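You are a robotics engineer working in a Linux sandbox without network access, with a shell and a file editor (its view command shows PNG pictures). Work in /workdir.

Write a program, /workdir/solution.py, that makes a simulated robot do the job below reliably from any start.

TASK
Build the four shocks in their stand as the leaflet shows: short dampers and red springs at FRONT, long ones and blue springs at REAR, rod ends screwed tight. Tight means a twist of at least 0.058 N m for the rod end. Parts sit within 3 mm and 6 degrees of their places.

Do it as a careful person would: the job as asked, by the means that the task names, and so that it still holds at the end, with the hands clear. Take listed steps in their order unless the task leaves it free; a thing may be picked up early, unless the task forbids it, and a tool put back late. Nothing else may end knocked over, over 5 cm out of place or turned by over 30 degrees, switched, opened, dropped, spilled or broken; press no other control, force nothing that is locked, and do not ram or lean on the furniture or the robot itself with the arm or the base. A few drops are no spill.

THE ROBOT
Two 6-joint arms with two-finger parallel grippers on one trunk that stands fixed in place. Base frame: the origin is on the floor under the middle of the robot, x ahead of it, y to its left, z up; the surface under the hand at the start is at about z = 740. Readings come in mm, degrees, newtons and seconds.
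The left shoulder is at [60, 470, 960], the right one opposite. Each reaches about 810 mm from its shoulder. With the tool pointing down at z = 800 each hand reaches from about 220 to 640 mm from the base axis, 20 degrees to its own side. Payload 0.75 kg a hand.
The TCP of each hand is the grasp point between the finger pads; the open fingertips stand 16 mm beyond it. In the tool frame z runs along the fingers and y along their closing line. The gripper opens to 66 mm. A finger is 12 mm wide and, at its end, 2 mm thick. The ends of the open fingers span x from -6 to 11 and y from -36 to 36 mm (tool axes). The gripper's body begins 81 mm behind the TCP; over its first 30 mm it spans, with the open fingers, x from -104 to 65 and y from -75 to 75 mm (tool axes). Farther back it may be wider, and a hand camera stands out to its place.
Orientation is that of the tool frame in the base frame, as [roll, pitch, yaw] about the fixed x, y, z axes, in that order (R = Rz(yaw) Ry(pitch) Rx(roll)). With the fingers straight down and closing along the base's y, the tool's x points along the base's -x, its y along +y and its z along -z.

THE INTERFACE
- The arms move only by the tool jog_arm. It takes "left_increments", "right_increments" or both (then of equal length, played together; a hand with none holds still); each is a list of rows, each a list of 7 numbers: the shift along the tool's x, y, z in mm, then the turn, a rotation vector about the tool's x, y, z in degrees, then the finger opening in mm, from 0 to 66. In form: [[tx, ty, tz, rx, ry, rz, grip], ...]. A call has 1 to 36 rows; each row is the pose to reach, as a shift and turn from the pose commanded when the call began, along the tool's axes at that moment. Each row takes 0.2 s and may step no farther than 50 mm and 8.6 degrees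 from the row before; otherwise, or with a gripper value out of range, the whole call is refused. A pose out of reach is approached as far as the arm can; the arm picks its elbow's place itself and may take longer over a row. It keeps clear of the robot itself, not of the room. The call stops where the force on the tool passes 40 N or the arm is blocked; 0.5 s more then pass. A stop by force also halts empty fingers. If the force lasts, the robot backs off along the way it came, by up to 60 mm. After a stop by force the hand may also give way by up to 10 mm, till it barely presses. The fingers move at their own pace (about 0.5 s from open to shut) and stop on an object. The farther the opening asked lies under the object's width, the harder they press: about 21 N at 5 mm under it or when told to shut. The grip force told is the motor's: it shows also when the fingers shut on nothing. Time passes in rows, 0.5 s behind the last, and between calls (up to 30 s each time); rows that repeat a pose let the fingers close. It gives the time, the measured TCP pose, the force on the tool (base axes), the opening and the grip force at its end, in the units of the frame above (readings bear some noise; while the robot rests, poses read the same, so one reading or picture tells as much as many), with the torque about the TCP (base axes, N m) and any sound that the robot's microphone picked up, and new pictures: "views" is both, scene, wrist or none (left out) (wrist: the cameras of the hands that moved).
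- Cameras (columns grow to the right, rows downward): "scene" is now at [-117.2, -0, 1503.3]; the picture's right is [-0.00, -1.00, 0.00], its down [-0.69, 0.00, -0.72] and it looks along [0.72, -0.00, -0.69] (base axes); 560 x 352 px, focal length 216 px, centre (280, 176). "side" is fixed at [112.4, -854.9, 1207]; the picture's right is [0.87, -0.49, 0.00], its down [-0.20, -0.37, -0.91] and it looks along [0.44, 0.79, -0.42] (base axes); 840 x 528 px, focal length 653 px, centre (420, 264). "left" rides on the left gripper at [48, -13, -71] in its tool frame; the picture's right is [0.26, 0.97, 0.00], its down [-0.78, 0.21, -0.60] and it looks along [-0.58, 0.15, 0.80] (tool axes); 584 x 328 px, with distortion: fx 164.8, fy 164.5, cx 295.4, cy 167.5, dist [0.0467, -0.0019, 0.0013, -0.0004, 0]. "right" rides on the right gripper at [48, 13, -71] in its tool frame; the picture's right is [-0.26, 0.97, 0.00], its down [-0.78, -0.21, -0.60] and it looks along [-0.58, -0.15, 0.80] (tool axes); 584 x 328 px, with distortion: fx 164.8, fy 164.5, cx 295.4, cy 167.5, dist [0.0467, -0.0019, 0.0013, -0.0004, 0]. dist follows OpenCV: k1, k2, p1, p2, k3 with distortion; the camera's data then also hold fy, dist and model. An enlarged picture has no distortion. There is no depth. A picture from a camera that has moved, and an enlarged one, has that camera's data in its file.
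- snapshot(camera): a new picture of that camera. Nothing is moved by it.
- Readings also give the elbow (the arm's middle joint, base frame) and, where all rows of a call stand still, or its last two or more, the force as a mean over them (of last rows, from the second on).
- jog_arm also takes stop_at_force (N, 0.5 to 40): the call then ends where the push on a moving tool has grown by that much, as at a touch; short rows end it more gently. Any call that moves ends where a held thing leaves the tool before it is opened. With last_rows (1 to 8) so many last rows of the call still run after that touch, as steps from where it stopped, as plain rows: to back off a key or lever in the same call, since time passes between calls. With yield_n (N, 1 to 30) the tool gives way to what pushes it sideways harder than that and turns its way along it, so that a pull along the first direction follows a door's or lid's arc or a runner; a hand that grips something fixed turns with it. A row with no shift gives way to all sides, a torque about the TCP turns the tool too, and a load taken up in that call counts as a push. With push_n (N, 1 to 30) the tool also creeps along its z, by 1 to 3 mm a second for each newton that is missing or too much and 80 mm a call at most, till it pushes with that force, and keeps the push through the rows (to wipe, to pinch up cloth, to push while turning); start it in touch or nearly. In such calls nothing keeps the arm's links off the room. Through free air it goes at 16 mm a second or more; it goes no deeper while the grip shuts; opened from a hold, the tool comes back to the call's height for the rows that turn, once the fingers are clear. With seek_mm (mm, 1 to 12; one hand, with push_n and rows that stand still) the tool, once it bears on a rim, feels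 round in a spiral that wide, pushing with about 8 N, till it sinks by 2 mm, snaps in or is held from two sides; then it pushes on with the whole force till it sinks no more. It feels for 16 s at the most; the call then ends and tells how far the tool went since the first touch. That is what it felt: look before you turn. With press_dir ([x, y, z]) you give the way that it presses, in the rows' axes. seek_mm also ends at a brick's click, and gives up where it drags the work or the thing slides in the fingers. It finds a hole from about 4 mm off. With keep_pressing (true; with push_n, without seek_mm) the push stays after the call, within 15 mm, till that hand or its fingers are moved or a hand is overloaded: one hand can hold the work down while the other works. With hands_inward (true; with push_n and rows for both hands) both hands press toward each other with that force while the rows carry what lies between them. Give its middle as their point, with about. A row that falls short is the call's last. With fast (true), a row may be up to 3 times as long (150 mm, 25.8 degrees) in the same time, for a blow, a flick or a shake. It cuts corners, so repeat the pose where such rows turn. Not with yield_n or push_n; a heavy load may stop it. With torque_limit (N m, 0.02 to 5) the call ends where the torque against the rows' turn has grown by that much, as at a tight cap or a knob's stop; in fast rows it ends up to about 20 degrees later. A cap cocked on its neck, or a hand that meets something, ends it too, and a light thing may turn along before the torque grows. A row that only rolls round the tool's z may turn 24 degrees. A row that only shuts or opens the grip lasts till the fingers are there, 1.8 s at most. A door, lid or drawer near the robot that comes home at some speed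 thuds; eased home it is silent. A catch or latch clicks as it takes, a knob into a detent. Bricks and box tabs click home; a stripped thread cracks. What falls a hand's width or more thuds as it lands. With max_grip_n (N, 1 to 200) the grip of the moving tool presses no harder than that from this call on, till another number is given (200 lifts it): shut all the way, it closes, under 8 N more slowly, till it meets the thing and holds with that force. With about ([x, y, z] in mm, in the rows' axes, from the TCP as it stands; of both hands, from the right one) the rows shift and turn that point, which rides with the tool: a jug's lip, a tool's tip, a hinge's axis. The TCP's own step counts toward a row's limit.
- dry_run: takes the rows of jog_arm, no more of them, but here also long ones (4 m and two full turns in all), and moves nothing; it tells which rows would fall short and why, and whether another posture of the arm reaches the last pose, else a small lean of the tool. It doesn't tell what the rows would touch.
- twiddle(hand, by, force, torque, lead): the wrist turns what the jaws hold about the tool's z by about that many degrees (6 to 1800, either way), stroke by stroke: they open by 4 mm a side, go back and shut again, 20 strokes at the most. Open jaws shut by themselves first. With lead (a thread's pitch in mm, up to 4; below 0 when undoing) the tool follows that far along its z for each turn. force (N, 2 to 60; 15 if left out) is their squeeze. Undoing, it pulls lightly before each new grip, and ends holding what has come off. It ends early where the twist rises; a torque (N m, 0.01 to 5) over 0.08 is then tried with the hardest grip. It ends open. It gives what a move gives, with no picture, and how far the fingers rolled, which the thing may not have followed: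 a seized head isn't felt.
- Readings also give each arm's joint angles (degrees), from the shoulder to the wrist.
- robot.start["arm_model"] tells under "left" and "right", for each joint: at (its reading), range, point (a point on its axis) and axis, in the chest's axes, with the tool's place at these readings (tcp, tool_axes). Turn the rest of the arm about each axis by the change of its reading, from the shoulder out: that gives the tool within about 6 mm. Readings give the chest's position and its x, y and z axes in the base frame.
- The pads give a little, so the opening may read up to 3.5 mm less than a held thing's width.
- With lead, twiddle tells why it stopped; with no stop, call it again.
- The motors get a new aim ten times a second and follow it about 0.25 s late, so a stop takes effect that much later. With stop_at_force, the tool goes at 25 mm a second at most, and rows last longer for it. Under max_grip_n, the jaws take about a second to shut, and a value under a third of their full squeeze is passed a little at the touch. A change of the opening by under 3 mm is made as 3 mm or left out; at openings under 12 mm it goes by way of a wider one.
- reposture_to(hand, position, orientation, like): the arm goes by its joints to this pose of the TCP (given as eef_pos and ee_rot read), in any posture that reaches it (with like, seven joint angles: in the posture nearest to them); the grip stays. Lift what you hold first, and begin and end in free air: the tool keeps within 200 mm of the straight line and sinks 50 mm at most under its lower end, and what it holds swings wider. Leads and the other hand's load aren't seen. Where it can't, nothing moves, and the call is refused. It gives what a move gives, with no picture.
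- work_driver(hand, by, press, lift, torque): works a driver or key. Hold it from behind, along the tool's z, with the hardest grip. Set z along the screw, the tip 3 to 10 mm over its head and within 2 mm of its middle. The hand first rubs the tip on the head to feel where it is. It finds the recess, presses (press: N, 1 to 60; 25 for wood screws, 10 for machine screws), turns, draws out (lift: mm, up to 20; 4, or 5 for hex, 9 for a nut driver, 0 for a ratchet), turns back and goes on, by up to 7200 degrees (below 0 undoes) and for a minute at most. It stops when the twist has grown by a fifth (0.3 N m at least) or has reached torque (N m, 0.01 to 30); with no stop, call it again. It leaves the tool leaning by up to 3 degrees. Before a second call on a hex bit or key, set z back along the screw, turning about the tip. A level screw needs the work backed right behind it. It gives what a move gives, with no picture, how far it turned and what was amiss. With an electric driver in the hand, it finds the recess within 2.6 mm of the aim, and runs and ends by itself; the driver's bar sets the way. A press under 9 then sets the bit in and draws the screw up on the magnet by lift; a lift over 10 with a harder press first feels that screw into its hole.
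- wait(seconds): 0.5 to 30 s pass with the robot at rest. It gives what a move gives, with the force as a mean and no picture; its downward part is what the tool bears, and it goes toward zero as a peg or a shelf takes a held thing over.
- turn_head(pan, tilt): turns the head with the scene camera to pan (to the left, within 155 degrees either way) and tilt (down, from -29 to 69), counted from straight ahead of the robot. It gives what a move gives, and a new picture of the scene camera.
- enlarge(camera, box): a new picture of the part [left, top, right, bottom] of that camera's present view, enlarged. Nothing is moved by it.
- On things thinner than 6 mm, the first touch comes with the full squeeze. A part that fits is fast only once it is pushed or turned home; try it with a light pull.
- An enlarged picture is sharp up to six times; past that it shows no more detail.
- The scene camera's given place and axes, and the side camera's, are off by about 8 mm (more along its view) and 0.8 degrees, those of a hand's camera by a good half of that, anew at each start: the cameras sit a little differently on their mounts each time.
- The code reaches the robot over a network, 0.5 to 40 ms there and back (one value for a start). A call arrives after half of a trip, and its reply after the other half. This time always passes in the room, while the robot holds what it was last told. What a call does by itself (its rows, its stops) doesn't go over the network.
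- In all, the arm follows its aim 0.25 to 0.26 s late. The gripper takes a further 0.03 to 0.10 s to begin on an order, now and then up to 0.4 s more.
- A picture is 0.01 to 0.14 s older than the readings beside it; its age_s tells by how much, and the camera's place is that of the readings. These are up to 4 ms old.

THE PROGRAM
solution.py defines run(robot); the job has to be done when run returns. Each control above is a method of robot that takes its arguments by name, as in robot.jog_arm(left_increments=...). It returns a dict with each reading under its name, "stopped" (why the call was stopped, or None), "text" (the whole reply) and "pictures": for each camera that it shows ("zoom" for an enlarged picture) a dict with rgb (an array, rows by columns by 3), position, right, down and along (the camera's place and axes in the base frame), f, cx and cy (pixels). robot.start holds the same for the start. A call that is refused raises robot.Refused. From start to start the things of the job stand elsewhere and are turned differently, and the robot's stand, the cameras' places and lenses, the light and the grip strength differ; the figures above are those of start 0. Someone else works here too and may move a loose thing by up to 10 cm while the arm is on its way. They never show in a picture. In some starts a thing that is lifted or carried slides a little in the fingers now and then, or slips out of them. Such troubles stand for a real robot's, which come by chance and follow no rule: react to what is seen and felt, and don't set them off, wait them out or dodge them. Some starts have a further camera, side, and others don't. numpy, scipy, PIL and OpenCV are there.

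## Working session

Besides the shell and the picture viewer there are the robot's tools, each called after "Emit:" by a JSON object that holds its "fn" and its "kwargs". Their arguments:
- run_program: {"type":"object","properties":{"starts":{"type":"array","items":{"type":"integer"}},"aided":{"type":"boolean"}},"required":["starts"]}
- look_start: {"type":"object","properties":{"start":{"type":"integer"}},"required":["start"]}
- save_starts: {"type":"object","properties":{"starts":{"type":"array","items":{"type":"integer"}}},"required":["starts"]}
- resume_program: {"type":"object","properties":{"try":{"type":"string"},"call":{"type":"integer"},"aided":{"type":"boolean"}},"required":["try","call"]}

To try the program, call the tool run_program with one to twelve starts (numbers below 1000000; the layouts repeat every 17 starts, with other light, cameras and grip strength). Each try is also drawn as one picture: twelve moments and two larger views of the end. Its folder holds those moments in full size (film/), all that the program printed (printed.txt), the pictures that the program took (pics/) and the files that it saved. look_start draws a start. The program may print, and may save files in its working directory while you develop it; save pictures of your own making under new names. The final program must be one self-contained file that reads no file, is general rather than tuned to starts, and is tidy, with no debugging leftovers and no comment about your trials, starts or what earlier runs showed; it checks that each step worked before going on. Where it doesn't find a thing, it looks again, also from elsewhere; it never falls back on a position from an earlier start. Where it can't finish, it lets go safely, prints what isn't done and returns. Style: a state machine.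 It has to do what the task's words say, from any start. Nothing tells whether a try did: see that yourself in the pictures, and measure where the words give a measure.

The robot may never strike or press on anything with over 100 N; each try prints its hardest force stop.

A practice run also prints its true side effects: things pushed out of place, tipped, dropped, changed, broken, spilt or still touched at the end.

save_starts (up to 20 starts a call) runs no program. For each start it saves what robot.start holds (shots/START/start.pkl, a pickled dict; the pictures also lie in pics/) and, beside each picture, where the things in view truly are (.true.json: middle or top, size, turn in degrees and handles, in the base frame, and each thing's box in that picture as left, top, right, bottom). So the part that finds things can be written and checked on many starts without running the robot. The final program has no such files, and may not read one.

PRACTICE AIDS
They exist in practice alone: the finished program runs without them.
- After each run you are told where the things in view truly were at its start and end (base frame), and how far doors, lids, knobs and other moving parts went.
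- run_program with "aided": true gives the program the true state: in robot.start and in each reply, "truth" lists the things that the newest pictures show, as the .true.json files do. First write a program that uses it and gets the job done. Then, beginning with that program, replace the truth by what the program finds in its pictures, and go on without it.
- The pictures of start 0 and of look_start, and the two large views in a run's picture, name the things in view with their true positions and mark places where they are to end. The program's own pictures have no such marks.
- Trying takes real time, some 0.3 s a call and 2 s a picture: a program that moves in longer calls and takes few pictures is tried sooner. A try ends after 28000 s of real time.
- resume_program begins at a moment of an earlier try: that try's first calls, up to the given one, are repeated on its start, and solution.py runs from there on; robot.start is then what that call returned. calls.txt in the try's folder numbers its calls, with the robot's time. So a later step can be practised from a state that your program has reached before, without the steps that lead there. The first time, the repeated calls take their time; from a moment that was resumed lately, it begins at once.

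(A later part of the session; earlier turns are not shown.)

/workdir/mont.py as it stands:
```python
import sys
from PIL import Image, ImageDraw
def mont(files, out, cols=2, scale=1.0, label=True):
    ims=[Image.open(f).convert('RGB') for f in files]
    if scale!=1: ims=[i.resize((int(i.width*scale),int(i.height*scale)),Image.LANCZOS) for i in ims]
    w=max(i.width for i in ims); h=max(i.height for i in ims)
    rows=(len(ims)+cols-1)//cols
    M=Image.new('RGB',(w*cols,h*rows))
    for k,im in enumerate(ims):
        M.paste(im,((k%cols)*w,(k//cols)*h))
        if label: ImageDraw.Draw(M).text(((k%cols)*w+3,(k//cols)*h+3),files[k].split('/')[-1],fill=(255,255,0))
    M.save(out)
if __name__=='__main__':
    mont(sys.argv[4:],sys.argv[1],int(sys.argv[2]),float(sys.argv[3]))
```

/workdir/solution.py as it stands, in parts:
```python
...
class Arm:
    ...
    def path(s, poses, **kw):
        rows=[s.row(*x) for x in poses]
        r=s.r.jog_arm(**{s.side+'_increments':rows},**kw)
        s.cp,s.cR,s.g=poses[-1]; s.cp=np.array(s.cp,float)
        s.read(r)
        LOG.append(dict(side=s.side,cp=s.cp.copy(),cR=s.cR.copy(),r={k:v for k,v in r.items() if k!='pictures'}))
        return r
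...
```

View /workdir/v/a.png

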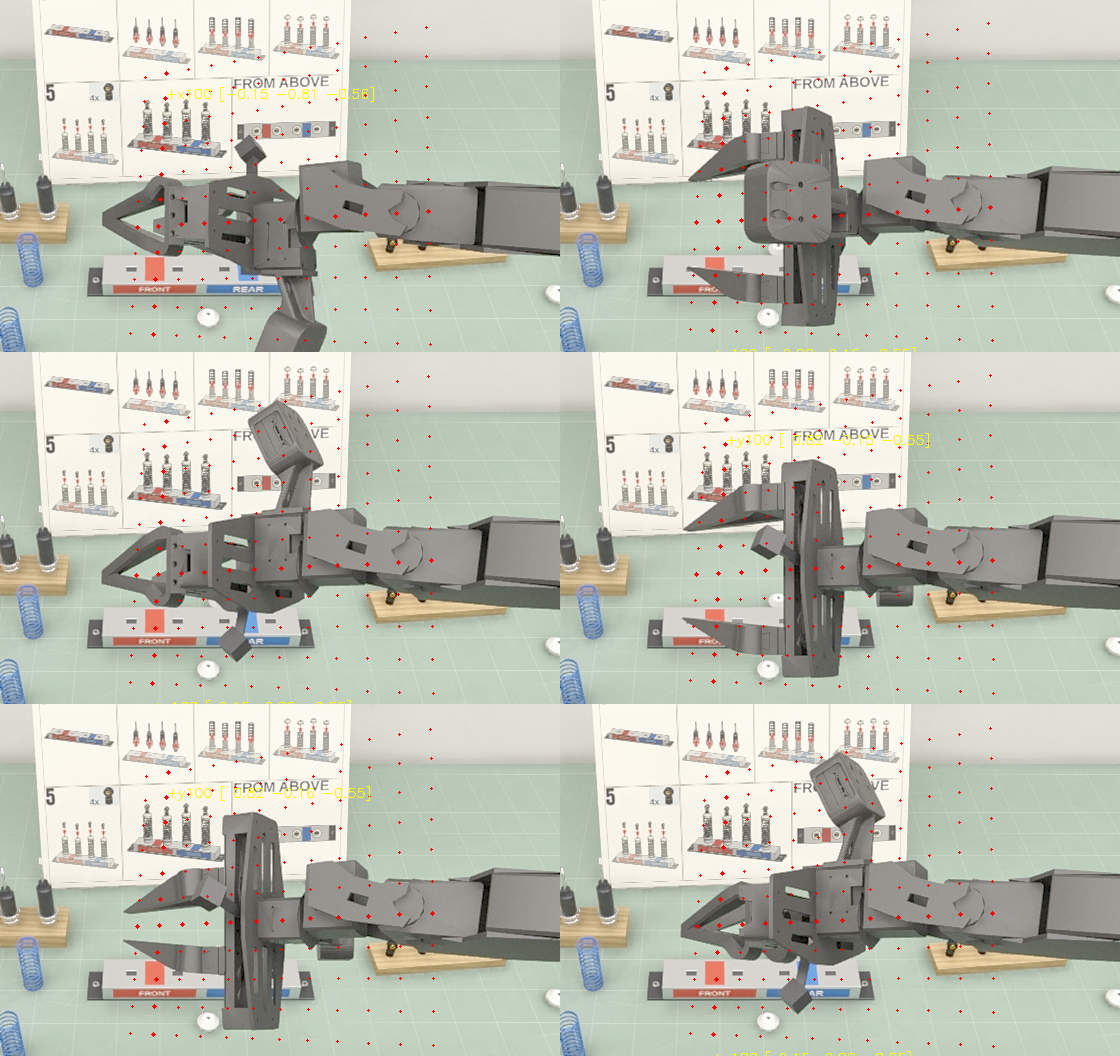

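```bash
cd /workdir
mkdir -p src dev; cat > src/a_geom.py <<'E'
import cv2
import numpy as np
from scipy import ndimage
from scipy.optimize import least_squares
from scipy.spatial.transform import Rotation

# World frame: mm and degrees, z = 0 on the mat, x and y along the mat's printed grid.
X, Y, Z = np.eye(3)
GRID = 50.0
MAT_HEIGHT = 740.0


class Trouble(Exception):
    """A step did not work out; the state machine takes stock and tries again."""


# ---------------------------------------------------------------- geometry

def norm(v):
    return np.linalg.norm(v, axis=-1)


def unit(v):
    v = np.asarray(v, float)
    return v / np.maximum(norm(v), 1e-9)[..., None]


def sin(a):
    return np.sin(np.radians(a))


def cos(a):
    return np.cos(np.radians(a))


def atan2(y, x):
    return np.degrees(np.arctan2(y, x))


def wrap(a, period=360.0):
    return (a + period / 2) % period - period / 2


def heading(a):
    return np.array([cos(a), sin(a), 0.0])


def rot(vector):
    return Rotation.from_rotvec(np.radians(vector)).as_matrix()


def rotvec(R):
    return np.degrees(Rotation.from_matrix(R).as_rotvec())


def rot_z(a):
    c, s = cos(a), sin(a)
    return np.array([[c, -s, 0.0], [s, c, 0.0], [0.0, 0.0, 1.0]])


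def rot_y(a):
    c, s = cos(a), sin(a)
    return np.array([[c, 0.0, s], [0.0, 1.0, 0.0], [-s, 0.0, c]])


def attitude(azimuth, lean):
    """Tool axes with a level closing line and the fingers leaning from straight down toward azimuth."""
    return rot_z(azimuth) @ rot_y(180.0 - lean)


def angle(a, b):
    return atan2(norm(np.cross(a, b)), np.sum(a * b, axis=-1))


def turn_between(a, b):
    return rot(unit(np.cross(a, b)) * angle(a, b))


E
cat > src/b_view.py <<'E'
# ---------------------------------------------------------------- pictures

def sample(image, uv):
    """Bilinear values of image at the pixel positions uv; zero outside it."""
    flat = uv.reshape(-1, 2).astype(np.float32)
    count = len(flat)
    flat = np.vstack([flat, np.zeros((512 - count % 512, 2), np.float32)]).reshape(-1, 512, 2)
    values = cv2.remap(image, flat, None, cv2.INTER_LINEAR, borderMode=cv2.BORDER_CONSTANT)
    return values.reshape((-1,) + image.shape[2:])[:count].reshape(uv.shape[:-1] + image.shape[2:])


class View:
    """A picture with its lens and the camera's pose (p, R)."""

    def __init__(self, picture):
        self.rgb = picture["rgb"].astype(np.float32)
        self.size = np.array(self.rgb.shape[1::-1])
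        self.focal = np.array([picture["f"], picture.get("fy", picture["f"])], float)
        self.centre = np.array([picture["cx"], picture["cy"]], float) - 0.5
        self.dist = picture.get("dist")
        axes = np.array([picture["right"], picture["down"], picture["along"]], float).T
        self.R = Rotation.from_matrix(axes).as_matrix()
        self.p = np.array(picture["position"], float)

    def distort(self, xy):
        if self.dist is None:
            return xy
        k1, k2, p1, p2, k3 = self.dist
        x, y = xy[..., 0], xy[..., 1]
        r2 = np.minimum(x * x + y * y, 9.0)
        k = 1 + r2 * (k1 + r2 * (k2 + r2 * k3))
        return np.stack([x * k + 2 * p1 * x * y + p2 * (r2 + 2 * x * x),
                         y * k + p1 * (r2 + 2 * y * y) + 2 * p2 * x * y], -1)

    def pixels(self, local):
        return self.distort(local[..., :2] / np.maximum(local[..., 2:], 1e-3)) * self.focal + self.centre

    def project(self, points):
        return self.pixels((np.asarray(points, float) - self.p) @ self.R)

    def local_rays(self, uv):
        seen = (np.asarray(uv, float) - self.centre) / self.focal
        xy = seen
        for _ in range(0 if self.dist is None else 12):
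            xy = xy + 0.75 * (seen - self.distort(xy))
        return np.concatenate([xy, np.ones_like(xy[..., :1])], -1)

    def rays(self, uv):
        return unit(self.local_rays(uv) @ self.R.T)

    def hit(self, uv, height):
        """Where the rays through uv meet the level plane at that height."""
        rays = self.rays(uv)
        return self.p + rays * ((height - self.p[2]) / np.minimum(rays[..., 2], -1e-3))[..., None]

    def inside(self, uv, margin=0.0):
        return ((uv >= margin) & (uv <= self.size - 1 - margin)).all(-1)


class GridLocator:
    """Finds a camera's pose over the mat from the mat's grid lines."""

    def __init__(self, view):
        self.view = view
        r, g, b = cv2.split(cv2.GaussianBlur(view.rgb, (0, 0), 1.0))
        green = ((g > 1.08 * r) & (g > 1.04 * b) & (g > 45)).astype(np.uint8)
        green = cv2.morphologyEx(green, cv2.MORPH_CLOSE, np.ones((3, 3)))
        self.mat = cv2.erode(green, np.ones((5, 5)), borderValue=0).astype(np.float32)
        light = np.log(view.rgb.sum(2) + 10)
        around = cv2.GaussianBlur(light * self.mat, (0, 0), 3) / (cv2.GaussianBlur(self.mat, (0, 0), 3) + 1e-4)
        self.lines = np.clip(light - around, -0.08, 0.15) * self.mat

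    def locate(self, doubt):
        """Refines the view's pose, which is good to doubt degrees; returns its standard errors or None."""
        view = self.view
        p, R = view.p, view.R
        for span in ([0.0, 3.0] if doubt <= 1 else [doubt]):
            for view.p, view.R in (self.guesses(span) if span else [(p, R)]):
                errors = self.refine()
                if errors is not None and norm(view.p - p) < 6 + 5 * doubt:
                    return errors
            view.p, view.R = p, R
        return None

    def guesses(self, span):
        """Poses under which the brightest ridge pixels fall on a lattice, the best first."""
        view = self.view
        rows, columns = np.nonzero(cv2.erode(self.mat, np.ones((3, 3))))
        rays = view.local_rays(np.c_[columns, rows])
        steep = unit(rays) @ view.R[2] < -0.45
        weights = cv2.GaussianBlur(self.lines, (0, 0), 1.0)[rows, columns][steep]
        if len(weights) < 2000:
            return []
        best = np.argsort(-weights)[:np.clip(len(weights) // 20, 300, 1200)]
        rays, weights = rays[steep][best].astype(np.float32), weights[best]

        def search(middle, step, count, heights):
            steps = np.arange(-count, count + 1) * step
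            turns = np.stack(np.meshgrid(steps, steps, steps), -1).reshape(-1, 3) + middle
            seen = np.einsum("kij,nj->kin", (rot(turns) @ view.R).astype(np.float32), rays)
            flat = seen[:, :2] / -seen[:, 2:]
            found = []
            for height in heights:
                phase = flat * np.float32(height * 2 * np.pi / GRID)
                waves = np.cos(phase) @ weights + 1j * (np.sin(phase) @ weights)
                score = np.sqrt(np.abs(waves)).sum(1)
                found += [(score[k], turns[k], height, waves[k]) for k in np.argsort(-score)[:2]]
            return sorted(found, key=lambda item: -item[0])

        poses = []
        reach = 6 + 1.5 * span
        for _, turn, height, _ in search(np.zeros(3), 1.5, int(span / 1.5), view.p[2] + np.arange(-reach, reach + 1, 5))[:4]:
            _, turn, height, waves = search(turn, 0.5, 2, height + np.arange(-4, 5, 2))[0]
            xy = view.p[:2] + wrap(-np.angle(waves) / (2 * np.pi) * GRID - view.p[:2], GRID)
            poses.append((np.r_[xy, height], rot(turn) @ view.R))
        return poses

    def pieces(self):
        """Half-cell pieces of grid line in view, each as a row of points."""
        view = self.view
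        line, along = (a.ravel() for a in np.meshgrid(np.arange(-20, 21), np.arange(-20, 21, 0.5)))
        along = along[:, None] + np.linspace(0.04, 0.46, 12)
        line = line[:, None] + 0 * along
        xy = np.concatenate([np.stack([line, along], -1), np.stack([along, line], -1)])
        points = np.concatenate([(xy + np.round(view.p[:2] / GRID)) * GRID, 0 * xy[..., :1]], -1)
        local = (points[:, 6] - view.p) @ view.R
        distance = norm(local)
        near = distance < min(2.8 * view.focal[0], 4 * view.p[2])
        return points[near & (local[:, 2] > 0.3 * distance) & view.inside(view.pixels(local))]

    def refine(self):
        view = self.view
        pieces = self.pieces()
        if len(pieces) < 20:
            return None
        for reach in (4.0, 2.5, 2.0):
            uv = view.project(pieces)
            along = uv[:, -1] - uv[:, 0]
            across = unit(along[:, ::-1] * [-1, 1])
            offsets = np.arange(-reach - 1.5, reach + 1.51, 0.5)
            band = uv[:, :, None] + across[:, None, None] * offsets[:, None]
            clear = sample(self.mat, band).mean((1, 2)) > 0.8
            profile = ndimage.gaussian_filter1d(sample(self.lines, band).mean(1), 1.0, axis=1)
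            peak = profile[:, 3:-3].argmax(1) + 3
            before, top, after = (profile[np.arange(len(peak)), peak + k] for k in (-1, 0, 1))
            shift = offsets[peak] + 0.25 * (before - after) / np.minimum(before - 2 * top + after, -1e-6)
            good = clear & (top > 0.008) & (top >= before) & (top >= after)
            if good.sum() < 20:
                return None
            points, across = pieces[good].mean(1), across[good]
            seen = (view.project(points) * across).sum(1) + shift[good]
            quality = np.minimum(top[good] / 0.03, 1) ** 2 * np.minimum(norm(along[good]) / 12, 1)

            def misfit(change):
                local = (points - view.p - change[:3]) @ (rot(change[3:]) @ view.R)
                return seen - (view.pixels(local) * across).sum(1)

            for step in range(1, 7):
                error = misfit(np.zeros(6))
                slope = np.array([error - misfit(0.01 * e) for e in np.eye(6)]).T / 0.01
                weight = quality / (1 + (error / max(0.35, reach * 0.6 ** step)) ** 2) ** 2
                spread = np.linalg.inv(slope.T @ (slope * weight[:, None]) + 1e-4 * np.eye(6))
                change = spread @ (slope.T @ (weight * error))
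                view.p, view.R = view.p + change[:3], rot(change[3:]) @ view.R
        fitting = (np.abs(error) < 0.6).sum()
        if fitting < 20 or fitting < 0.65 * clear.sum():
            return None
        return 0.2 * np.sqrt(np.diag(spread))


E
cat > src/c_arm.py <<'E'
# ---------------------------------------------------------------- arms

class Arm:
    """One arm: its kinematics, their calibration, and moves that allow for the joints' friction.

    Joint vectors hold waist, shoulder, elbow, forearm roll, wrist pitch and wrist roll.
    """

    # Standard errors of the joint zeros, the camera's seat, the base's place, the links' flex and the base's tilt.
    DOUBT = np.r_[[3.0] * 6, [4.0] * 3, [0.5] * 3, 50.0, 50.0, 10.0, [1.0] * 3, 0.3, 0.3]
    PLAY = np.array([0.18, 1.1, 0.55, 0.3, 0.3, 0.2])

    def __init__(self, robot, side):
        self.robot, self.side = robot, side
        start = robot.start
        model = start["arm_model"][side]
        used = [0, 1, 3, 4, 5, 6]
        shoulder, elbow, wrist = np.array(model["point"])[[1, 3, 5]]
        self.shoulder = shoulder + start["chest position"]
        self.lengths = norm(np.array([elbow - shoulder, wrist - elbow, model["tcp"] - wrist]))
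        bend = angle(elbow - shoulder, Z) * np.sign((elbow - shoulder)[:2] @ (wrist - shoulder)[:2]) - model["at"][1]
        self.mirror = model["axis"][0][2]
        self.signs = np.array([self.mirror, 1, 1, self.mirror, 1, self.mirror])
        self.zeros = np.array([0, bend, -bend, 0, 0, 0])
        self.limits = np.array(model["range"])[used] + self.zeros[:, None]
        self.limits[2, 0], self.limits[4, 0] = 4.0, 2.0
        self.used = used
        self.calibration = np.zeros(len(self.DOUBT))
        self.sightings = []
        self.drift = np.zeros(6)
        self.read(start)
        self.aim = self.forward(self.q)
        self.grip = self.gap
        camera, (p, R) = View(start["pictures"][side]), self.aim
        self.camera_seat = R.T @ (camera.p - p), R.T @ camera.R
        # Per joint: lag = sag + sag per load + direction * (play + play per load).
        self.friction = np.array([[0.0, 0.0, play, 0.0] for play in self.PLAY])
        self.friction_doubt = np.array([np.diag([1.0, 1.0, 0.1, 0.1]) * play ** 2 for play in self.PLAY])

    # --- kinematics as the motors read them

    def chain(self, q):
        upper = rot_z(q[0]) @ rot_y(q[1])
        fore = upper @ rot_y(q[2])
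        R = fore @ rot_z(q[3]) @ rot_y(q[4]) @ rot_z(q[5])
        elbow = self.shoulder + self.lengths[0] * upper[:, 2]
        wrist = elbow + self.lengths[1] * fore[:, 2]
        return elbow, wrist, wrist + self.lengths[2] * R[:, 2], R

    def forward(self, q):
        return self.chain(q)[2:]

    def inverse(self, p, R):
        a, b, c = self.lengths
        d = p - c * R[:, 2] - self.shoulder
        elbow = np.degrees(np.arccos(np.clip((d @ d - a * a - b * b) / (2 * a * b), -1, 1)))
        waist = atan2(d[1], d[0])
        shoulder = atan2(norm(d[:2]), d[2]) - atan2(b * sin(elbow), a + b * cos(elbow))
        M = (rot_z(waist) @ rot_y(shoulder + elbow)).T @ R
        return np.array([waist, shoulder, elbow, atan2(M[1, 2], M[0, 2]),
                         atan2(norm(M[:2, 2]), M[2, 2]), atan2(M[2, 1], -M[2, 0])])

    def load(self, q):
        """Gravity's lever on each joint, about 1 at full stretch."""
        elbow, wrist, p, R = self.chain(q)
        out = heading(q[0])
        middle = (wrist + p) / 2
        pitch_axis = R @ rot_z(-q[5])[:, 1]
        roll_axis = unit(wrist - elbow)
        return np.array([0.0, (middle - self.shoulder) @ out / 600, (middle - elbow) @ out / 350,
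                         np.cross(R[:, 2], -Z) @ roll_axis, np.cross(R[:, 2], -Z) @ pitch_axis, 0.0])

    # --- calibrated kinematics

    def flex(self, q, c):
        return c[:6] + np.r_[0, c[15], c[16], c[17], c[17], 0] * self.load(q)

    def to_world(self, p, c):
        return self.shoulder + (p - self.shoulder) @ rot([c[18], c[19], 0]).T + c[12:15] - MAT_HEIGHT * Z

    def model_pose(self, q, c):
        p, R = self.forward(q + self.flex(q, c))
        return self.to_world(p, c), rot([c[18], c[19], 0]) @ R

    def camera_in_tool(self, c=None):
        c = self.calibration if c is None else c
        return self.camera_seat[0] + c[6:9], rot(c[9:12]) @ self.camera_seat[1]

    def pose(self):
        """The hand's true pose in the world."""
        p, R = self.model_pose(self.q, self.calibration)
        return p + self.drift[:3], rot(self.drift[3:]) @ R

    def camera(self):
        (p, R), (seat, axes) = self.pose(), self.camera_in_tool()
        return p + R @ seat, R @ axes

    def joints(self, p, R):
        """The joint readings at which the hand truly has this pose."""
        c = self.calibration
        tilt = rot([c[18], c[19], 0]).T
        place = self.shoulder + tilt @ (p - self.drift[:3] + MAT_HEIGHT * Z - c[12:15] - self.shoulder)
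        q = self.inverse(place, tilt @ rot(-self.drift[3:]) @ R)
        return q - self.flex(q - c[:6], c)

    def margin(self, q):
        """Degrees left to the nearest joint limit or singular posture."""
        return min((q - self.limits[:, 0]).min(), (self.limits[:, 1] - q).min())

    def calibrate(self):
        def misfit(c):
            seat, axes = self.camera_in_tool(c)
            rows = [c / self.DOUBT]
            for q, seen_p, seen_R, errors in self.sightings:
                p, R = self.model_pose(q, c)
                rows.append(np.r_[seen_p - p - R @ seat, rotvec(seen_R @ (R @ axes).T)]
                            / np.hypot(errors, [0.3, 0.3, 0.3, 0.08, 0.08, 0.08]))
            return np.concatenate(rows)

        fit = least_squares(misfit, self.calibration, loss="soft_l1", f_scale=2.0, x_scale=self.DOUBT, max_nfev=15)
        self.calibration, self.drift = fit.x, np.zeros(6)
        return np.abs(fit.fun[len(fit.x):]).reshape(-1, 6).max(1)

    # --- readings and pictures

    def read(self, reply):
        """Takes the joint angles from a reply, made finer by the pose that it gives."""
        q = np.array(reply[self.side + "_joint angles"])[self.used] * self.signs + self.zeros
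        seen_p = np.array(reply[self.side + "_eef_pos"])
        seen_R = Rotation.from_euler("xyz", reply[self.side + "_ee_rot"], degrees=True).as_matrix()

        def misfit(joints):
            p, R = self.forward(joints)
            return np.r_[(seen_p - p) / 0.06, rotvec(seen_R @ R.T) / 0.04, (q - joints) / 0.04]

        error = misfit(q)
        slope = np.array([error - misfit(q + 0.01 * e) for e in np.eye(6)]).T / 0.01
        self.q = q + np.linalg.lstsq(slope, error, rcond=None)[0]
        self.gap = reply[self.side + "_finger_gap"]
        self.reply = reply

    def placed(self, picture):
        """The picture as a view in the world; the pose read with it brings the joints up to date."""
        view = View(picture)
        R = view.R @ self.camera_seat[1].T
        p = view.p - R @ self.camera_seat[0]
        self.q = self.q + wrap(self.inverse(p, R) - self.inverse(*self.forward(self.q)))
        view.p, view.R = self.camera()
        return view

    def look(self, doubt=1.0):
        """A wide picture; where it shows the grid, the hand's pose is corrected by it."""
        view = self.placed(self.robot.snapshot(camera=self.side)["pictures"][self.side])
        view.errors = GridLocator(view).locate(doubt)
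        if view.errors is not None and doubt <= 1:
            p, R = self.camera()
            known = np.array([0.6, 0.6, 0.6, 0.15, 0.15, 0.15]) ** 2
            gain = known / (known + view.errors ** 2)
            turn = gain[3:] * rotvec(view.R @ R.T)
            shift = gain[:3] * (view.p - p) + np.cross(np.radians(turn), self.pose()[0] - p)
            self.drift = self.drift + np.r_[shift, turn]
            view.p, view.R = self.camera()
        return view

    def zoom(self, wide, points, margin=6.0, most=6.0):
        """An enlarged picture that holds these world points with a margin (mm) round them."""
        points = np.atleast_2d(points)
        wide.p, wide.R = self.camera()
        local = (points - wide.p) @ wide.R
        uv = wide.pixels(local)
        pad = margin * wide.focal[0] / max(local[:, 2].min(), 20.0)
        middle = (uv.min(0) + uv.max(0)) / 2
        half = wide.size / 2 * np.clip(((np.ptp(uv, axis=0) + 2 * pad) / wide.size).max(), 1 / most, 0.9)
        middle = np.clip(middle, half, wide.size - half)
        box = [int(round(x)) for x in np.r_[middle - half, middle + half]]
        return self.placed(self.robot.enlarge(camera=self.side, box=box)["pictures"]["zoom"])

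    # --- moves

    def lag_terms(self, q, direction):
        load = self.load(q)
        return np.c_[np.ones(6), load, direction, direction * np.abs(load)]

    def lag(self, q, direction):
        """How far the command has to lead the joints while they slide that way (0: stay put)."""
        return (self.friction * self.lag_terms(q, direction)).sum(1)

    def learn_friction(self, lag, direction, slid):
        terms = self.lag_terms(self.q, direction)
        for j in np.flatnonzero(slid):
            doubt = self.friction_doubt[j] + np.diag([1.0, 0.2, 0.3, 0.0]) * (0.06 * self.PLAY[j]) ** 2
            gain = doubt @ terms[j] / (terms[j] @ doubt @ terms[j] + 0.06 ** 2 + (0.15 * self.PLAY[j]) ** 2)
            self.friction[j] += gain * (lag[j] - self.friction[j] @ terms[j])
            self.friction_doubt[j] = doubt - np.outer(gain, terms[j] @ doubt)

    def send(self, commands):
        """Plays (joints, opening) commands, one a row, with rows put between those too far apart."""
        poses, (p0, R0), grip0 = [], self.aim, self.grip
        for q, grip in commands:
            p, R = self.forward(np.clip(q, self.limits[:, 0] + 0.05, self.limits[:, 1] - 0.05))
            turn = rotvec(R0.T @ R)
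            steps = int(max(norm(p - p0) / 48, norm(turn) / 8.4)) + 1
            poses += [(p0 + (p - p0) * k / steps, R0 @ rot(turn * k / steps), grip) for k in range(1, steps + 1)]
            p0, R0 = p, R
        while poses:
            count = len(poses) if len(poses) <= 36 else min(36, len(poses) - 6)
            (p0, R0), batch, poses = self.aim, poses[:count], poses[count:]
            far = [k for k, pose in enumerate(batch) if norm(rotvec(R0.T @ pose[1])) > 150]
            if far:
                batch, poses = batch[:far[0]], batch[far[0]:] + poses
            rows = [[*map(float, np.r_[R0.T @ (p - p0), rotvec(R0.T @ R)]), float(grip)] for p, R, grip in batch]
            reply = self.robot.jog_arm(**{self.side + "_increments": rows})
            self.aim, self.grip = batch[-1][:2], batch[-1][2]
            self.read(reply)
            if reply["stopped"]:
                self.aim = self.forward(self.q)
                return reply["stopped"]
        return None

    def glide(self, path, grip=None, dwell=2, free=True):
        """Follows a list of joint postures and ends with the command in the middle of the joints' play."""
        grip = self.grip if grip is None else grip
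        commands, last, direction = [], self.q, np.zeros(6)
        travel = np.zeros(6)
        for q in path:
            step = q - last
            moving = np.abs(step) > 0.02
            turned = moving & (np.sign(step) != direction)
            direction = np.where(moving, np.sign(step), direction)
            travel = np.where(turned, 0, travel) + np.where(moving, np.abs(step), 0)
            last = np.where(moving, q, last)
            commands.append((q + self.lag(q, direction), grip))
        goal, pushed = path[-1], commands[-1][0]
        before = self.q
        stopped = self.send(commands + commands[-1:] * dwell + [(goal + self.lag(goal, np.zeros(6)), grip)])
        if free and not stopped:
            slid = np.where(travel > 0.3, True, (self.q - before) * direction > 0.06) & (direction != 0)
            self.learn_friction(pushed - self.q, direction, slid & (np.abs(self.q - goal) < 2.5))
        return stopped

    def line(self, poses, step=25.0, start=None):
        """Joint postures along straight pieces through these poses."""
        path, (p0, R0) = [], start or self.pose()
        for p, R in poses:
            turn = rotvec(R0.T @ R)
            steps = int(max(norm(p - p0) / step, norm(turn) / min(7.0, step))) + 1
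            path += [self.joints(p0 + (p - p0) * k / steps, R0 @ rot(turn * k / steps)) for k in range(1, steps + 1)]
            p0, R0 = p, R
        return path

    def move(self, p, R, grip=None, step=25.0, free=True):
        return self.glide(self.line([(p, R)], step), grip, free=free)

    def settle(self, p, R, within=0.4, tries=6, point=np.zeros(3), weights=(1, 1, 0.5)):
        """Corrects the pose until that point of the tool is within so many mm of its place."""
        for attempt in range(tries + 1):
            now_p, now_R = self.pose()
            error = norm((p + R @ point - now_p - now_R @ point) * weights)
            if attempt == tries or error < within and norm(rotvec(R @ now_R.T)) < 1.0:
                return error
            self.move(p, R)


E
cat > build.sh <<'E'
#!/bin/bash
# build.sh [dev files...]: library + given dev files -> solution.py
cat src/*.py "$@" > solution.py; python3 -m py_compile solution.py
E
chmod +x build.sh
cat > dev/t1.py <<'E'
import pickle,time
np.set_printoptions(precision=2,suppress=True,linewidth=200)
def run(robot):
    arms=[Arm(robot,'right'),Arm(robot,'left')]
    LOG=[]
    for A in arms: A.move(np.array([250,-A.mirror*420,300.]),attitude(0,0))
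    for A in arms:
        m=A.mirror; t=time.process_time()
        for k,(x,y,z,az,ln) in enumerate([(330,330,170,20,0),(330,330,170,-70,0),(330,330,170,110,0),(300,80,170,55,0),(400,50,180,50,35),(380,150,170,85,30),(400,300,170,-15,30),(430,420,170,10,25),(400,420,170,10,-20),(250,420,300,0,0)]):
            A.move(np.array([x,-m*y,z*1.]),attitude(m*az,ln))
            if k==9: break
            v=A.look(9.0 if len(A.sightings)<1 else 4.5 if len(A.sightings)<3 else 3.0)
            if v.errors is None: print('miss',k); continue
            A.sightings.append((A.q,v.p,v.R,v.errors)); r=A.calibrate()
        print(A.side,r,'\n',A.calibration,time.process_time()-t)
    rng=np.random.default_rng(0)
    A=arms[0]
    for (x,y,z,az,ln) in [(400,-200,170,40,20),(510,-20,180,45,28),(560,-100,190,35,25),(350,-300,100,30,30)]:
        p=np.array([x,y,z*1.])+A.calibration[12:15]*[1,1,0]; R=attitude(az,ln)
        A.move(p+[0,0,max(0,170-z)],R); A.move(p,R); v=A.look(); E=[]
        print('at',p,A.q,'drift',A.drift,v.errors)
        for k in range(14):
            g=p+rng.normal(size=3)*(1 if k%2 else 4)
            for i in range(3):
                q0=A.q; goal=A.joints(g,R); st=A.move(g,R); e=A.pose()[0]-g; E.append(e); LOG.append((q0,goal,A.q,A.friction.copy(),e))
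                if st: print(st)
        E=np.array(E).reshape(-1,3,3); print(' rms',np.sqrt((E**2).mean(0)).ravel()); 
        A.move(p+[0,0,max(0,170-z)],R)
    print(A.friction.T)
    p=np.array([480,-100,200.]); 
    for k in range(14):
        g=p+heading(41)*(k*8+60); st=A.move(g,attitude(41,20)); print(k,A.q[1:3],A.reply['right_contact_force'],A.pose()[0]-g,st)
        if st or A.q[2]<7: break
    pickle.dump(LOG,open('log.pkl','wb'))
E
./build.sh dev/t1.py
```

```text
(no output)
```

Emit:
{"fn": "run_program", "kwargs": {"starts": [0,5]}}

```text
start 0: the program ran to its end; ended at 345 s after 234 calls; force stops 0; side effects: none; picture: runs/007_start0/film.png
truly, at the start (base frame, mm): short damper middle [596.0, 191.0, 801.0], turned -100.0 degrees; red spring middle [484.0, 225.0, 769.0], turned -122.0 degrees; spring cup middle [481.0, -481.0, 747.0], turned -16.0 degrees; short damper middle [597.0, 287.0, 801.0], turned -93.0 degrees; red spring middle [359.0, 242.0, 769.0], turned -51.0 degrees; spring cup middle [553.0, -74.0, 747.0], turned 103.0 degrees; long damper middle [596.0, 239.0, 809.0], turned -86.0 degrees; blue spring middle [400.0, 164.0, 777.0], turned 67.0 degrees; spring cup middle [305.0, -265.0, 747.0], turned -77.0 degrees; long damper middle [595.0, 143.0, 809.0], turned -79.0 degrees; blue spring middle [509.0, 155.0, 777.0], turned 105.0 degrees; spring cup middle [447.0, -57.0, 747.0], turned -5.0 degrees; rod end middle [545.0, -289.0, 766.0], turned -97.0 degrees; rod end middle [549.0, -331.0, 766.0], turned -87.0 degrees; rod end middle [553.0, -372.0, 766.0], turned -77.0 degrees; rod end middle [579.0, -476.0, 745.0], turned -148.0 degrees
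truly, at the end (base frame, mm): short damper middle [596.0, 191.0, 801.0], turned -100.0 degrees; red spring middle [484.0, 225.0, 769.0], turned -122.0 degrees; spring cup middle [481.0, -481.0, 747.0], turned -16.0 degrees; short damper middle [597.0, 287.0, 801.0], turned -93.0 degrees; red spring middle [359.0, 242.0, 769.0], turned -51.0 degrees; spring cup middle [553.0, -74.0, 747.0], turned 103.0 degrees; long damper middle [596.0, 239.0, 809.0], turned -86.0 degrees; blue spring middle [400.0, 164.0, 777.0], turned 67.0 degrees; spring cup middle [305.0, -265.0, 747.0], turned -77.0 degrees; long damper middle [595.0, 143.0, 809.0], turned -79.0 degrees; blue spring middle [509.0, 155.0, 777.0], turned 105.0 degrees; spring cup middle [447.0, -57.0, 747.0], turned -5.0 degrees; rod end middle [545.0, -289.0, 766.0], turned -97.0 degrees; rod end middle [549.0, -331.0, 766.0], turned -87.0 degrees; rod end middle [553.0, -372.0, 766.0], turned -77.0 degrees; rod end middle [579.0, -476.0, 745.0], turned -148.0 degrees
miss 1
right [0.65 0.3  0.66 0.32 0.26 0.52 0.5  0.29] 
 [ 0.68  0.12 -0.24 -1.99 -0.49 -2.14  5.25 -0.9  -3.68 -0.13 -0.18 -0.03 -1.79  1.43  1.39 -0.07  0.21  0.03 -0.14  0.05] 1.977674264
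miss 2
miss 3
miss 4
miss 6
miss 8
left [0.05 0.25 0.59 0.65] 
 [ 0.37 -0.03 -0.57 -0.79  0.09 -3.1  -3.11  2.62  0.63  0.1  -0.3  -0.1  -3.03  0.59 -1.91  0.32  0.05 -0.25 -0.01  0.09] 1.4874588169999998
at [ 398.21 -198.57  170.  ] [37.66 20.41 99.59  2.71 40.25  0.01] drift [-0.13  0.13  0.14 -0.01 -0.01  0.01] [0.15 0.15 0.12 0.03 0.04 0.01]
 rms [1.05 0.98 1.46 0.83 0.94 0.94 0.8  0.79 0.67]
at [508.21 -18.57 180.  ] [44.26 53.9  45.05  1.72 53.76  2.37] drift [-0.05  0.48  0.25 -0.11  0.03 -0.03] [0.33 0.25 0.25 0.05 0.08 0.02]
 rms [0.99 0.88 1.88 0.72 0.81 1.64 0.76 0.52 1.48]
at [558.21 -98.57 190.  ] [35.85 51.58 45.9   1.42 57.98  3.91] drift [-0.25  0.26 -0.03 -0.03 -0.02  0.02] [0.32 0.22 0.25 0.04 0.08 0.01]
 rms [0.93 1.15 2.17 0.67 0.83 1.67 0.69 0.57 1.48]
at [ 348.21 -298.57  100.  ] [ 30.46  12.48 132.85   0.9    4.88   4.15] drift [-0.03 -0.03 -0.03 -0.03  0.06 -0.02] [0.08 0.11 0.11 0.02 0.03 0.02]
 rms [1.05 1.43 1.29 1.13 1.15 0.97 0.9  0.95 0.84]
[[-0.09  1.02 -0.66 -2.62  0.3   3.4 ]
 [ 0.   -2.    0.77 -0.05 -0.36  0.  ]
 [ 0.09  0.63  0.43 -0.59  0.1  -0.64]
 [ 0.    0.6  -0.21 -0.03 -0.07  0.  ]]
0 [54.94 35.23] [7.3, 6.6, 3.2] [ 7.17 -8.25  7.56] None
1 [58.3  29.86] [-3.5, -3.3, -1.1] [ 7.27 -8.26  2.52] None
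2 [61.37 25.03] [2.8, 3.1, 0.0] [ 6.35 -8.89 -2.76] None
3 [64.79 17.25] [-10.3, -9.0, -2.3] [ 5.99 -7.98  4.4 ] None
4 [74.63  1.57] [-1.3, -2.0, -0.3] [  0.22 -12.79 -18.74] None

start 5: the program ran to its end; ended at 345 s after 236 calls; force stops 0; side effects: none; picture: runs/007_start5/film.png
truly, at the start (base frame, mm): short damper middle [585.0, 357.0, 801.0], turned -91.0 degrees; red spring middle [439.0, 236.0, 769.0], turned 78.0 degrees; spring cup middle [498.0, -60.0, 747.0], turned 93.0 degrees; short damper middle [572.0, 452.0, 801.0], turned -84.0 degrees; red spring middle [377.0, 372.0, 769.0], turned -39.0 degrees; spring cup middle [476.0, -146.0, 747.0], turned 128.0 degrees; long damper middle [578.0, 405.0, 809.0], turned -77.0 degrees; blue spring middle [391.0, 185.0, 777.0], turned 170.0 degrees; spring cup middle [326.0, 25.0, 747.0], turned 74.0 degrees; long damper middle [591.0, 310.0, 809.0], turned -70.0 degrees; blue spring middle [471.0, 393.0, 777.0], turned 84.0 degrees; spring cup middle [409.0, 54.0, 747.0], turned 172.0 degrees; rod end middle [586.0, -134.0, 766.0], turned -98.0 degrees; rod end middle [589.0, -176.0, 766.0], turned -88.0 degrees; rod end middle [592.0, -218.0, 766.0], turned -78.0 degrees; rod end middle [595.0, -260.0, 766.0], turned -68.0 degrees
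truly, at the end (base frame, mm): short damper middle [585.0, 357.0, 801.0], turned -91.0 degrees; red spring middle [439.0, 236.0, 769.0], turned 78.0 degrees; spring cup middle [498.0, -60.0, 747.0], turned 93.0 degrees; short damper middle [572.0, 452.0, 801.0], turned -84.0 degrees; red spring middle [377.0, 372.0, 769.0], turned -39.0 degrees; spring cup middle [476.0, -146.0, 747.0], turned 128.0 degrees; long damper middle [578.0, 405.0, 809.0], turned -77.0 degrees; blue spring middle [391.0, 185.0, 777.0], turned 170.0 degrees; spring cup middle [326.0, 25.0, 747.0], turned 74.0 degrees; long damper middle [591.0, 310.0, 809.0], turned -70.0 degrees; blue spring middle [471.0, 393.0, 777.0], turned 84.0 degrees; spring cup middle [409.0, 54.0, 747.0], turned 172.0 degrees; rod end middle [586.0, -134.0, 766.0], turned -98.0 degrees; rod end middle [589.0, -176.0, 766.0], turned -88.0 degrees; rod end middle [592.0, -218.0, 766.0], turned -78.0 degrees; rod end middle [595.0, -260.0, 766.0], turned -68.0 degrees
miss 0
miss 1
miss 2
miss 3
miss 4
miss 5
miss 7
right [0.12 0.11] 
 [ 0.8  -0.75  0.78 -3.82 -1.02  1.59 -8.76  0.94  2.62  0.04  0.02  0.01  0.38  6.11 -2.5   0.05 -0.15 -0.1   0.05  0.02] 2.5620255619999996
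miss 3
miss 4
miss 6
miss 7
left [0.58 0.71 0.74 0.44 0.32] 
 [ 1.33 -0.3   0.01 -4.2   2.32 -5.26 -1.24  1.57 -3.45  0.38  0.73 -0.13  8.07  3.7  -1.92 -0.09 -0.11 -0.   -0.17 -0.13] 1.4988948729999998
at [ 400.38 -193.89  170.  ] [37.95 20.85 98.63  4.19 41.98 -3.23] drift [-1.14  1.35 -1.21  0.06  0.26  0.13] [0.16 0.15 0.12 0.03 0.04 0.01]
 rms [0.64 1.22 0.63 0.53 0.59 0.42 0.47 0.5  0.66]
at [510.38 -13.89 180.  ] [44.14 54.23 44.38  2.86 54.93 -0.88] drift [-2.84  1.65 -3.37 -0.02  0.36  0.19] [0.26 0.21 0.2  0.04 0.06 0.02]
 rms [0.82 0.61 2.6  0.73 0.57 1.71 0.59 0.82 1.75]
at [560.38 -93.89 190.  ] [35.66 52.22 44.26  3.03 59.47  0.35] drift [-2.68  2.13 -3.09 -0.05  0.33  0.13] [0.28 0.26 0.23 0.04 0.07 0.02]
 rms [0.78 1.02 1.75 0.61 0.77 1.38 0.47 0.65 1.2 ]
at [ 350.38 -293.89  100.  ] [ 29.39  12.36 131.62   6.26   7.4   -4.21] drift [0.01 0.59 0.1  0.12 0.28 0.14] [0.08 0.12 0.11 0.02 0.04 0.01]
 rms [1.18 1.37 0.69 0.63 1.02 0.47 0.96 1.08 0.71]
[[ 0.06  1.05 -0.23 -2.21  0.41  1.93]
 [ 0.   -1.51 -0.32 -0.63 -0.21  0.  ]
 [ 0.07  0.39  0.37  0.13  0.31  0.32]
 [ 0.    0.7  -0.12 -0.24 -0.15  0.  ]]
0 [53.92 37.26] [-13.3, -11.8, -3.0] [ 3.27 -4.83  7.8 ] None
1 [56.94 33.27] [0.5, 0.4, 0.9] [ 1.74 -3.61 -0.97] None
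2 [60.09 27.4 ] [0.7, 1.2, 0.1] [ 1.86 -2.21 -0.9 ] None
3 [63.59 20.15] [-6.5, -5.2, -2.2] [ 2.11 -1.98  2.59] None
4 [70.53  7.58] [5.9, 4.1, 0.9] [ 2.07 -1.08 -2.82] None
5 [73.88  3.85] [2.9, 2.8, 1.0] [ -7.88 -10.17 -21.41] None
```

```bash
cd /workdir; cat runs/007_start0/printed.txt; head -22 runs/007_start5/printed.txt
```

```text
miss 1
right [0.65 0.3  0.66 0.32 0.26 0.52 0.5  0.29] 
 [ 0.68  0.12 -0.24 -1.99 -0.49 -2.14  5.25 -0.9  -3.68 -0.13 -0.18 -0.03 -1.79  1.43  1.39 -0.07  0.21  0.03 -0.14  0.05] 1.977674264
miss 2
miss 3
miss 4
miss 6
miss 8
left [0.05 0.25 0.59 0.65] 
 [ 0.37 -0.03 -0.57 -0.79  0.09 -3.1  -3.11  2.62  0.63  0.1  -0.3  -0.1  -3.03  0.59 -1.91  0.32  0.05 -0.25 -0.01  0.09] 1.4874588169999998
at [ 398.21 -198.57  170.  ] [37.66 20.41 99.59  2.71 40.25  0.01] drift [-0.13  0.13  0.14 -0.01 -0.01  0.01] [0.15 0.15 0.12 0.03 0.04 0.01]
 rms [1.05 0.98 1.46 0.83 0.94 0.94 0.8  0.79 0.67]
at [508.21 -18.57 180.  ] [44.26 53.9  45.05  1.72 53.76  2.37] drift [-0.05  0.48  0.25 -0.11  0.03 -0.03] [0.33 0.25 0.25 0.05 0.08 0.02]
 rms [0.99 0.88 1.88 0.72 0.81 1.64 0.76 0.52 1.48]
at [558.21 -98.57 190.  ] [35.85 51.58 45.9   1.42 57.98  3.91] drift [-0.25  0.26 -0.03 -0.03 -0.02  0.02] [0.32 0.22 0.25 0.04 0.08 0.01]
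 rms [0.93 1.15 2.17 0.67 0.83 1.67 0.69 0.57 1.48]
at [ 348.21 -298.57  100.  ] [ 30.46  12.48 132.85   0.9    4.88   4.15] drift [-0.03 -0.03 -0.03 -0.03  0.06 -0.02] [0.08 0.11 0.11 0.02 0.03 0.02]
 rms [1.05 1.43 1.29 1.13 1.15 0.97 0.9  0.95 0.84]
[[-0.09  1.02 -0.66 -2.62  0.3   3.4 ]
 [ 0.   -2.    0.77 -0.05 -0.36  0.  ]
 [ 0.09  0.63  0.43 -0.59  0.1  -0.64]
 [ 0.    0.6  -0.21 -0.03 -0.07  0.  ]]
0 [54.94 35.23] [7.3, 6.6, 3.2] [ 7.17 -8.25  7.56] None
1 [58.3  29.86] [-3.5, -3.3, -1.1] [ 7.27 -8.26  2.52] None
2 [61.37 25.03] [2.8, 3.1, 0.0] [ 6.35 -8.89 -2.76] None
3 [64.79 17.25] [-10.3, -9.0, -2.3] [ 5.99 -7.98  4.4 ] None
4 [74.63  1.57] [-1.3, -2.0, -0.3] [  0.22 -12.79 -18.74] None
miss 0
miss 1
miss 2
miss 3
miss 4
miss 5
miss 7
right [0.12 0.11] 
 [ 0.8  -0.75  0.78 -3.82 -1.02  1.59 -8.76  0.94  2.62  0.04  0.02  0.01  0.38  6.11 -2.5   0.05 -0.15 -0.1   0.05  0.02] 2.5620255619999996
miss 3
miss 4
miss 6
miss 7
left [0.58 0.71 0.74 0.44 0.32] 
 [ 1.33 -0.3   0.01 -4.2   2.32 -5.26 -1.24  1.57 -3.45  0.38  0.73 -0.13  8.07  3.7  -1.92 -0.09 -0.11 -0.   -0.17 -0.13] 1.4988948729999998
at [ 400.38 -193.89  170.  ] [37.95 20.85 98.63  4.19 41.98 -3.23] drift [-1.14  1.35 -1.21  0.06  0.26  0.13] [0.16 0.15 0.12 0.03 0.04 0.01]
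 rms [0.64 1.22 0.63 0.53 0.59 0.42 0.47 0.5  0.66]
at [510.38 -13.89 180.  ] [44.14 54.23 44.38  2.86 54.93 -0.88] drift [-2.84  1.65 -3.37 -0.02  0.36  0.19] [0.26 0.21 0.2  0.04 0.06 0.02]
 rms [0.82 0.61 2.6  0.73 0.57 1.71 0.59 0.82 1.75]
at [560.38 -93.89 190.  ] [35.66 52.22 44.26  3.03 59.47  0.35] drift [-2.68  2.13 -3.09 -0.05  0.33  0.13] [0.28 0.26 0.23 0.04 0.07 0.02]
 rms [0.78 1.02 1.75 0.61 0.77 1.38 0.47 0.65 1.2 ]
at [ 350.38 -293.89  100.  ] [ 29.39  12.36 131.62   6.26   7.4   -4.21] drift [0.01 0.59 0.1  0.12 0.28 0.14] [0.08 0.12 0.11 0.02 0.04 0.01]
```

```bash
cd /workdir; cat > exp/lib.py <<'E'
import glob,json,sys,pickle,os
import numpy as np
from PIL import Image
np.set_printoptions(precision=2,suppress=True,linewidth=200)
exec(''.join(open(f).read() for f in sorted(glob.glob('/workdir/src/*.py'))))
def loadpic(f):
    p=json.load(open(f[:-4]+'.json')); p['rgb']=np.array(Image.open(f).convert('RGB')); return p
def save(ims,fn='/workdir/v/a.png',cols=2):
    ims=[np.clip(i if i.ndim==3 else np.dstack([i]*3),0,255).astype(np.uint8) for i in ims]
    h=max(i.shape[0] for i in ims); w=max(i.shape[1] for i in ims); M=np.zeros((h*((len(ims)+cols-1)//cols),w*cols,3),np.uint8)
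    for k,i in enumerate(ims): M[k//cols*h:k//cols*h+i.shape[0],k%cols*w:k%cols*w+i.shape[1]]=i
    Image.fromarray(M).save(fn)
E
cat > exp/an6.py <<'E'
exec(open('/workdir/exp/lib.py').read())
import time
fs=sorted(glob.glob('runs/007_start[05]/pics/0[0-9][0-9]_[lr]*.png')); ims=[]
for f in fs:
    if '000_' in f: continue
    v=View(loadpic(f)); v.p[2]-=740; p0,R0=v.p.copy(),v.R.copy(); G=GridLocator(v); t=time.time(); e=G.locate(9.0)
    print(f[10],f[-13:-4],'%.2f'%G.mat.mean(),None if e is None else (v.p-p0,rotvec(v.R@R0.T)),'%.1f'%(time.time()-t))
    if e is None: ims+= [v.rgb,128*G.mat+G.lines*2000]
save(ims[:8])
E
python3 exp/an6.py | sed 's/array//g'
```

```text
t 005_right 0.53 (([-4.26, -3.86,  3.77]), ([-1.22, -1.23,  3.93])) 0.3
t 008_right 0.35 None 0.3
t 012_right 0.38 (([ 5.59, -2.3 ,  5.79]), ([-1.32, -0.98,  3.88])) 0.2
t 014_right 0.43 None 0.3
t 017_right 0.29 None 0.3
t 019_right 0.28 (([ 0.49, -5.1 , -0.14]), ([-1.3 , -2.32,  3.43])) 0.3
t 022_right 0.37 (([-8.7 ,  2.59,  1.23]), ([-1.96, -1.11,  4.02])) 0.2
t 024_right 0.39 (([-7.03, -2.45,  1.16]), ([-2.52, -0.97,  3.8 ])) 0.2
t 027_right 0.52 None 0.3
t /031_left 0.49 (([ 2.97, -1.85, -1.2 ]), ([-0.93, -0.14,  3.98])) 0.2
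t /033_left 0.32 (([ 1.22,  3.28, -0.6 ]), ([-0.52, -0.09,  3.94])) 0.2
t /037_left 0.39 None 0.3
t /040_left 0.24 None 0.3
t /044_left 0.05 None 0.1
t /048_left 0.13 (([-2.08,  2.09,  0.96]), ([ 0.02, -0.83,  3.7 ])) 0.2
t /051_left 0.15 None 0.3
t /053_left 0.15 None 0.2
t /055_left 0.16 None 0.3
t 060_right 0.44 (([-4.7 , -4.01,  1.51]), ([-1.58, -1.95,  3.76])) 0.2
t 005_right 0.42 None 0.3
t 008_right 0.32 None 0.3
t 012_right 0.41 None 0.3
t 015_right 0.46 None 0.3
t 017_right 0.28 None 0.3
t 020_right 0.26 None 0.3
t 022_right 0.31 (([9.55, 5.46, 2.46]), ([-0.74, -2.56,  2.18])) 0.2
t 025_right 0.32 None 0.3
t 027_right 0.44 (([ 6.18,  4.68, -8.77]), ([-3.79, -1.54,  1.06])) 0.3
t /031_left 0.54 (([ 4.99, -1.24,  7.95]), ([-2.54,  4.11,  8.84])) 0.3
t /034_left 0.32 (([9.99, 5.74, 7.01]), ([-3.06,  3.06,  8.96])) 0.2
t /037_left 0.42 None 0.3
t /040_left 0.23 None 0.3
t /044_left 0.06 None 0.1
t /049_left 0.13 (([  8.56, -40.9 ,   5.1 ]), ([0.64, 1.1 , 8.58])) 0.2
t /052_left 0.15 None 0.2
t /054_left 0.14 None 0.2
t /058_left 0.14 None 0.2
t 063_right 0.44 None 0.3
```

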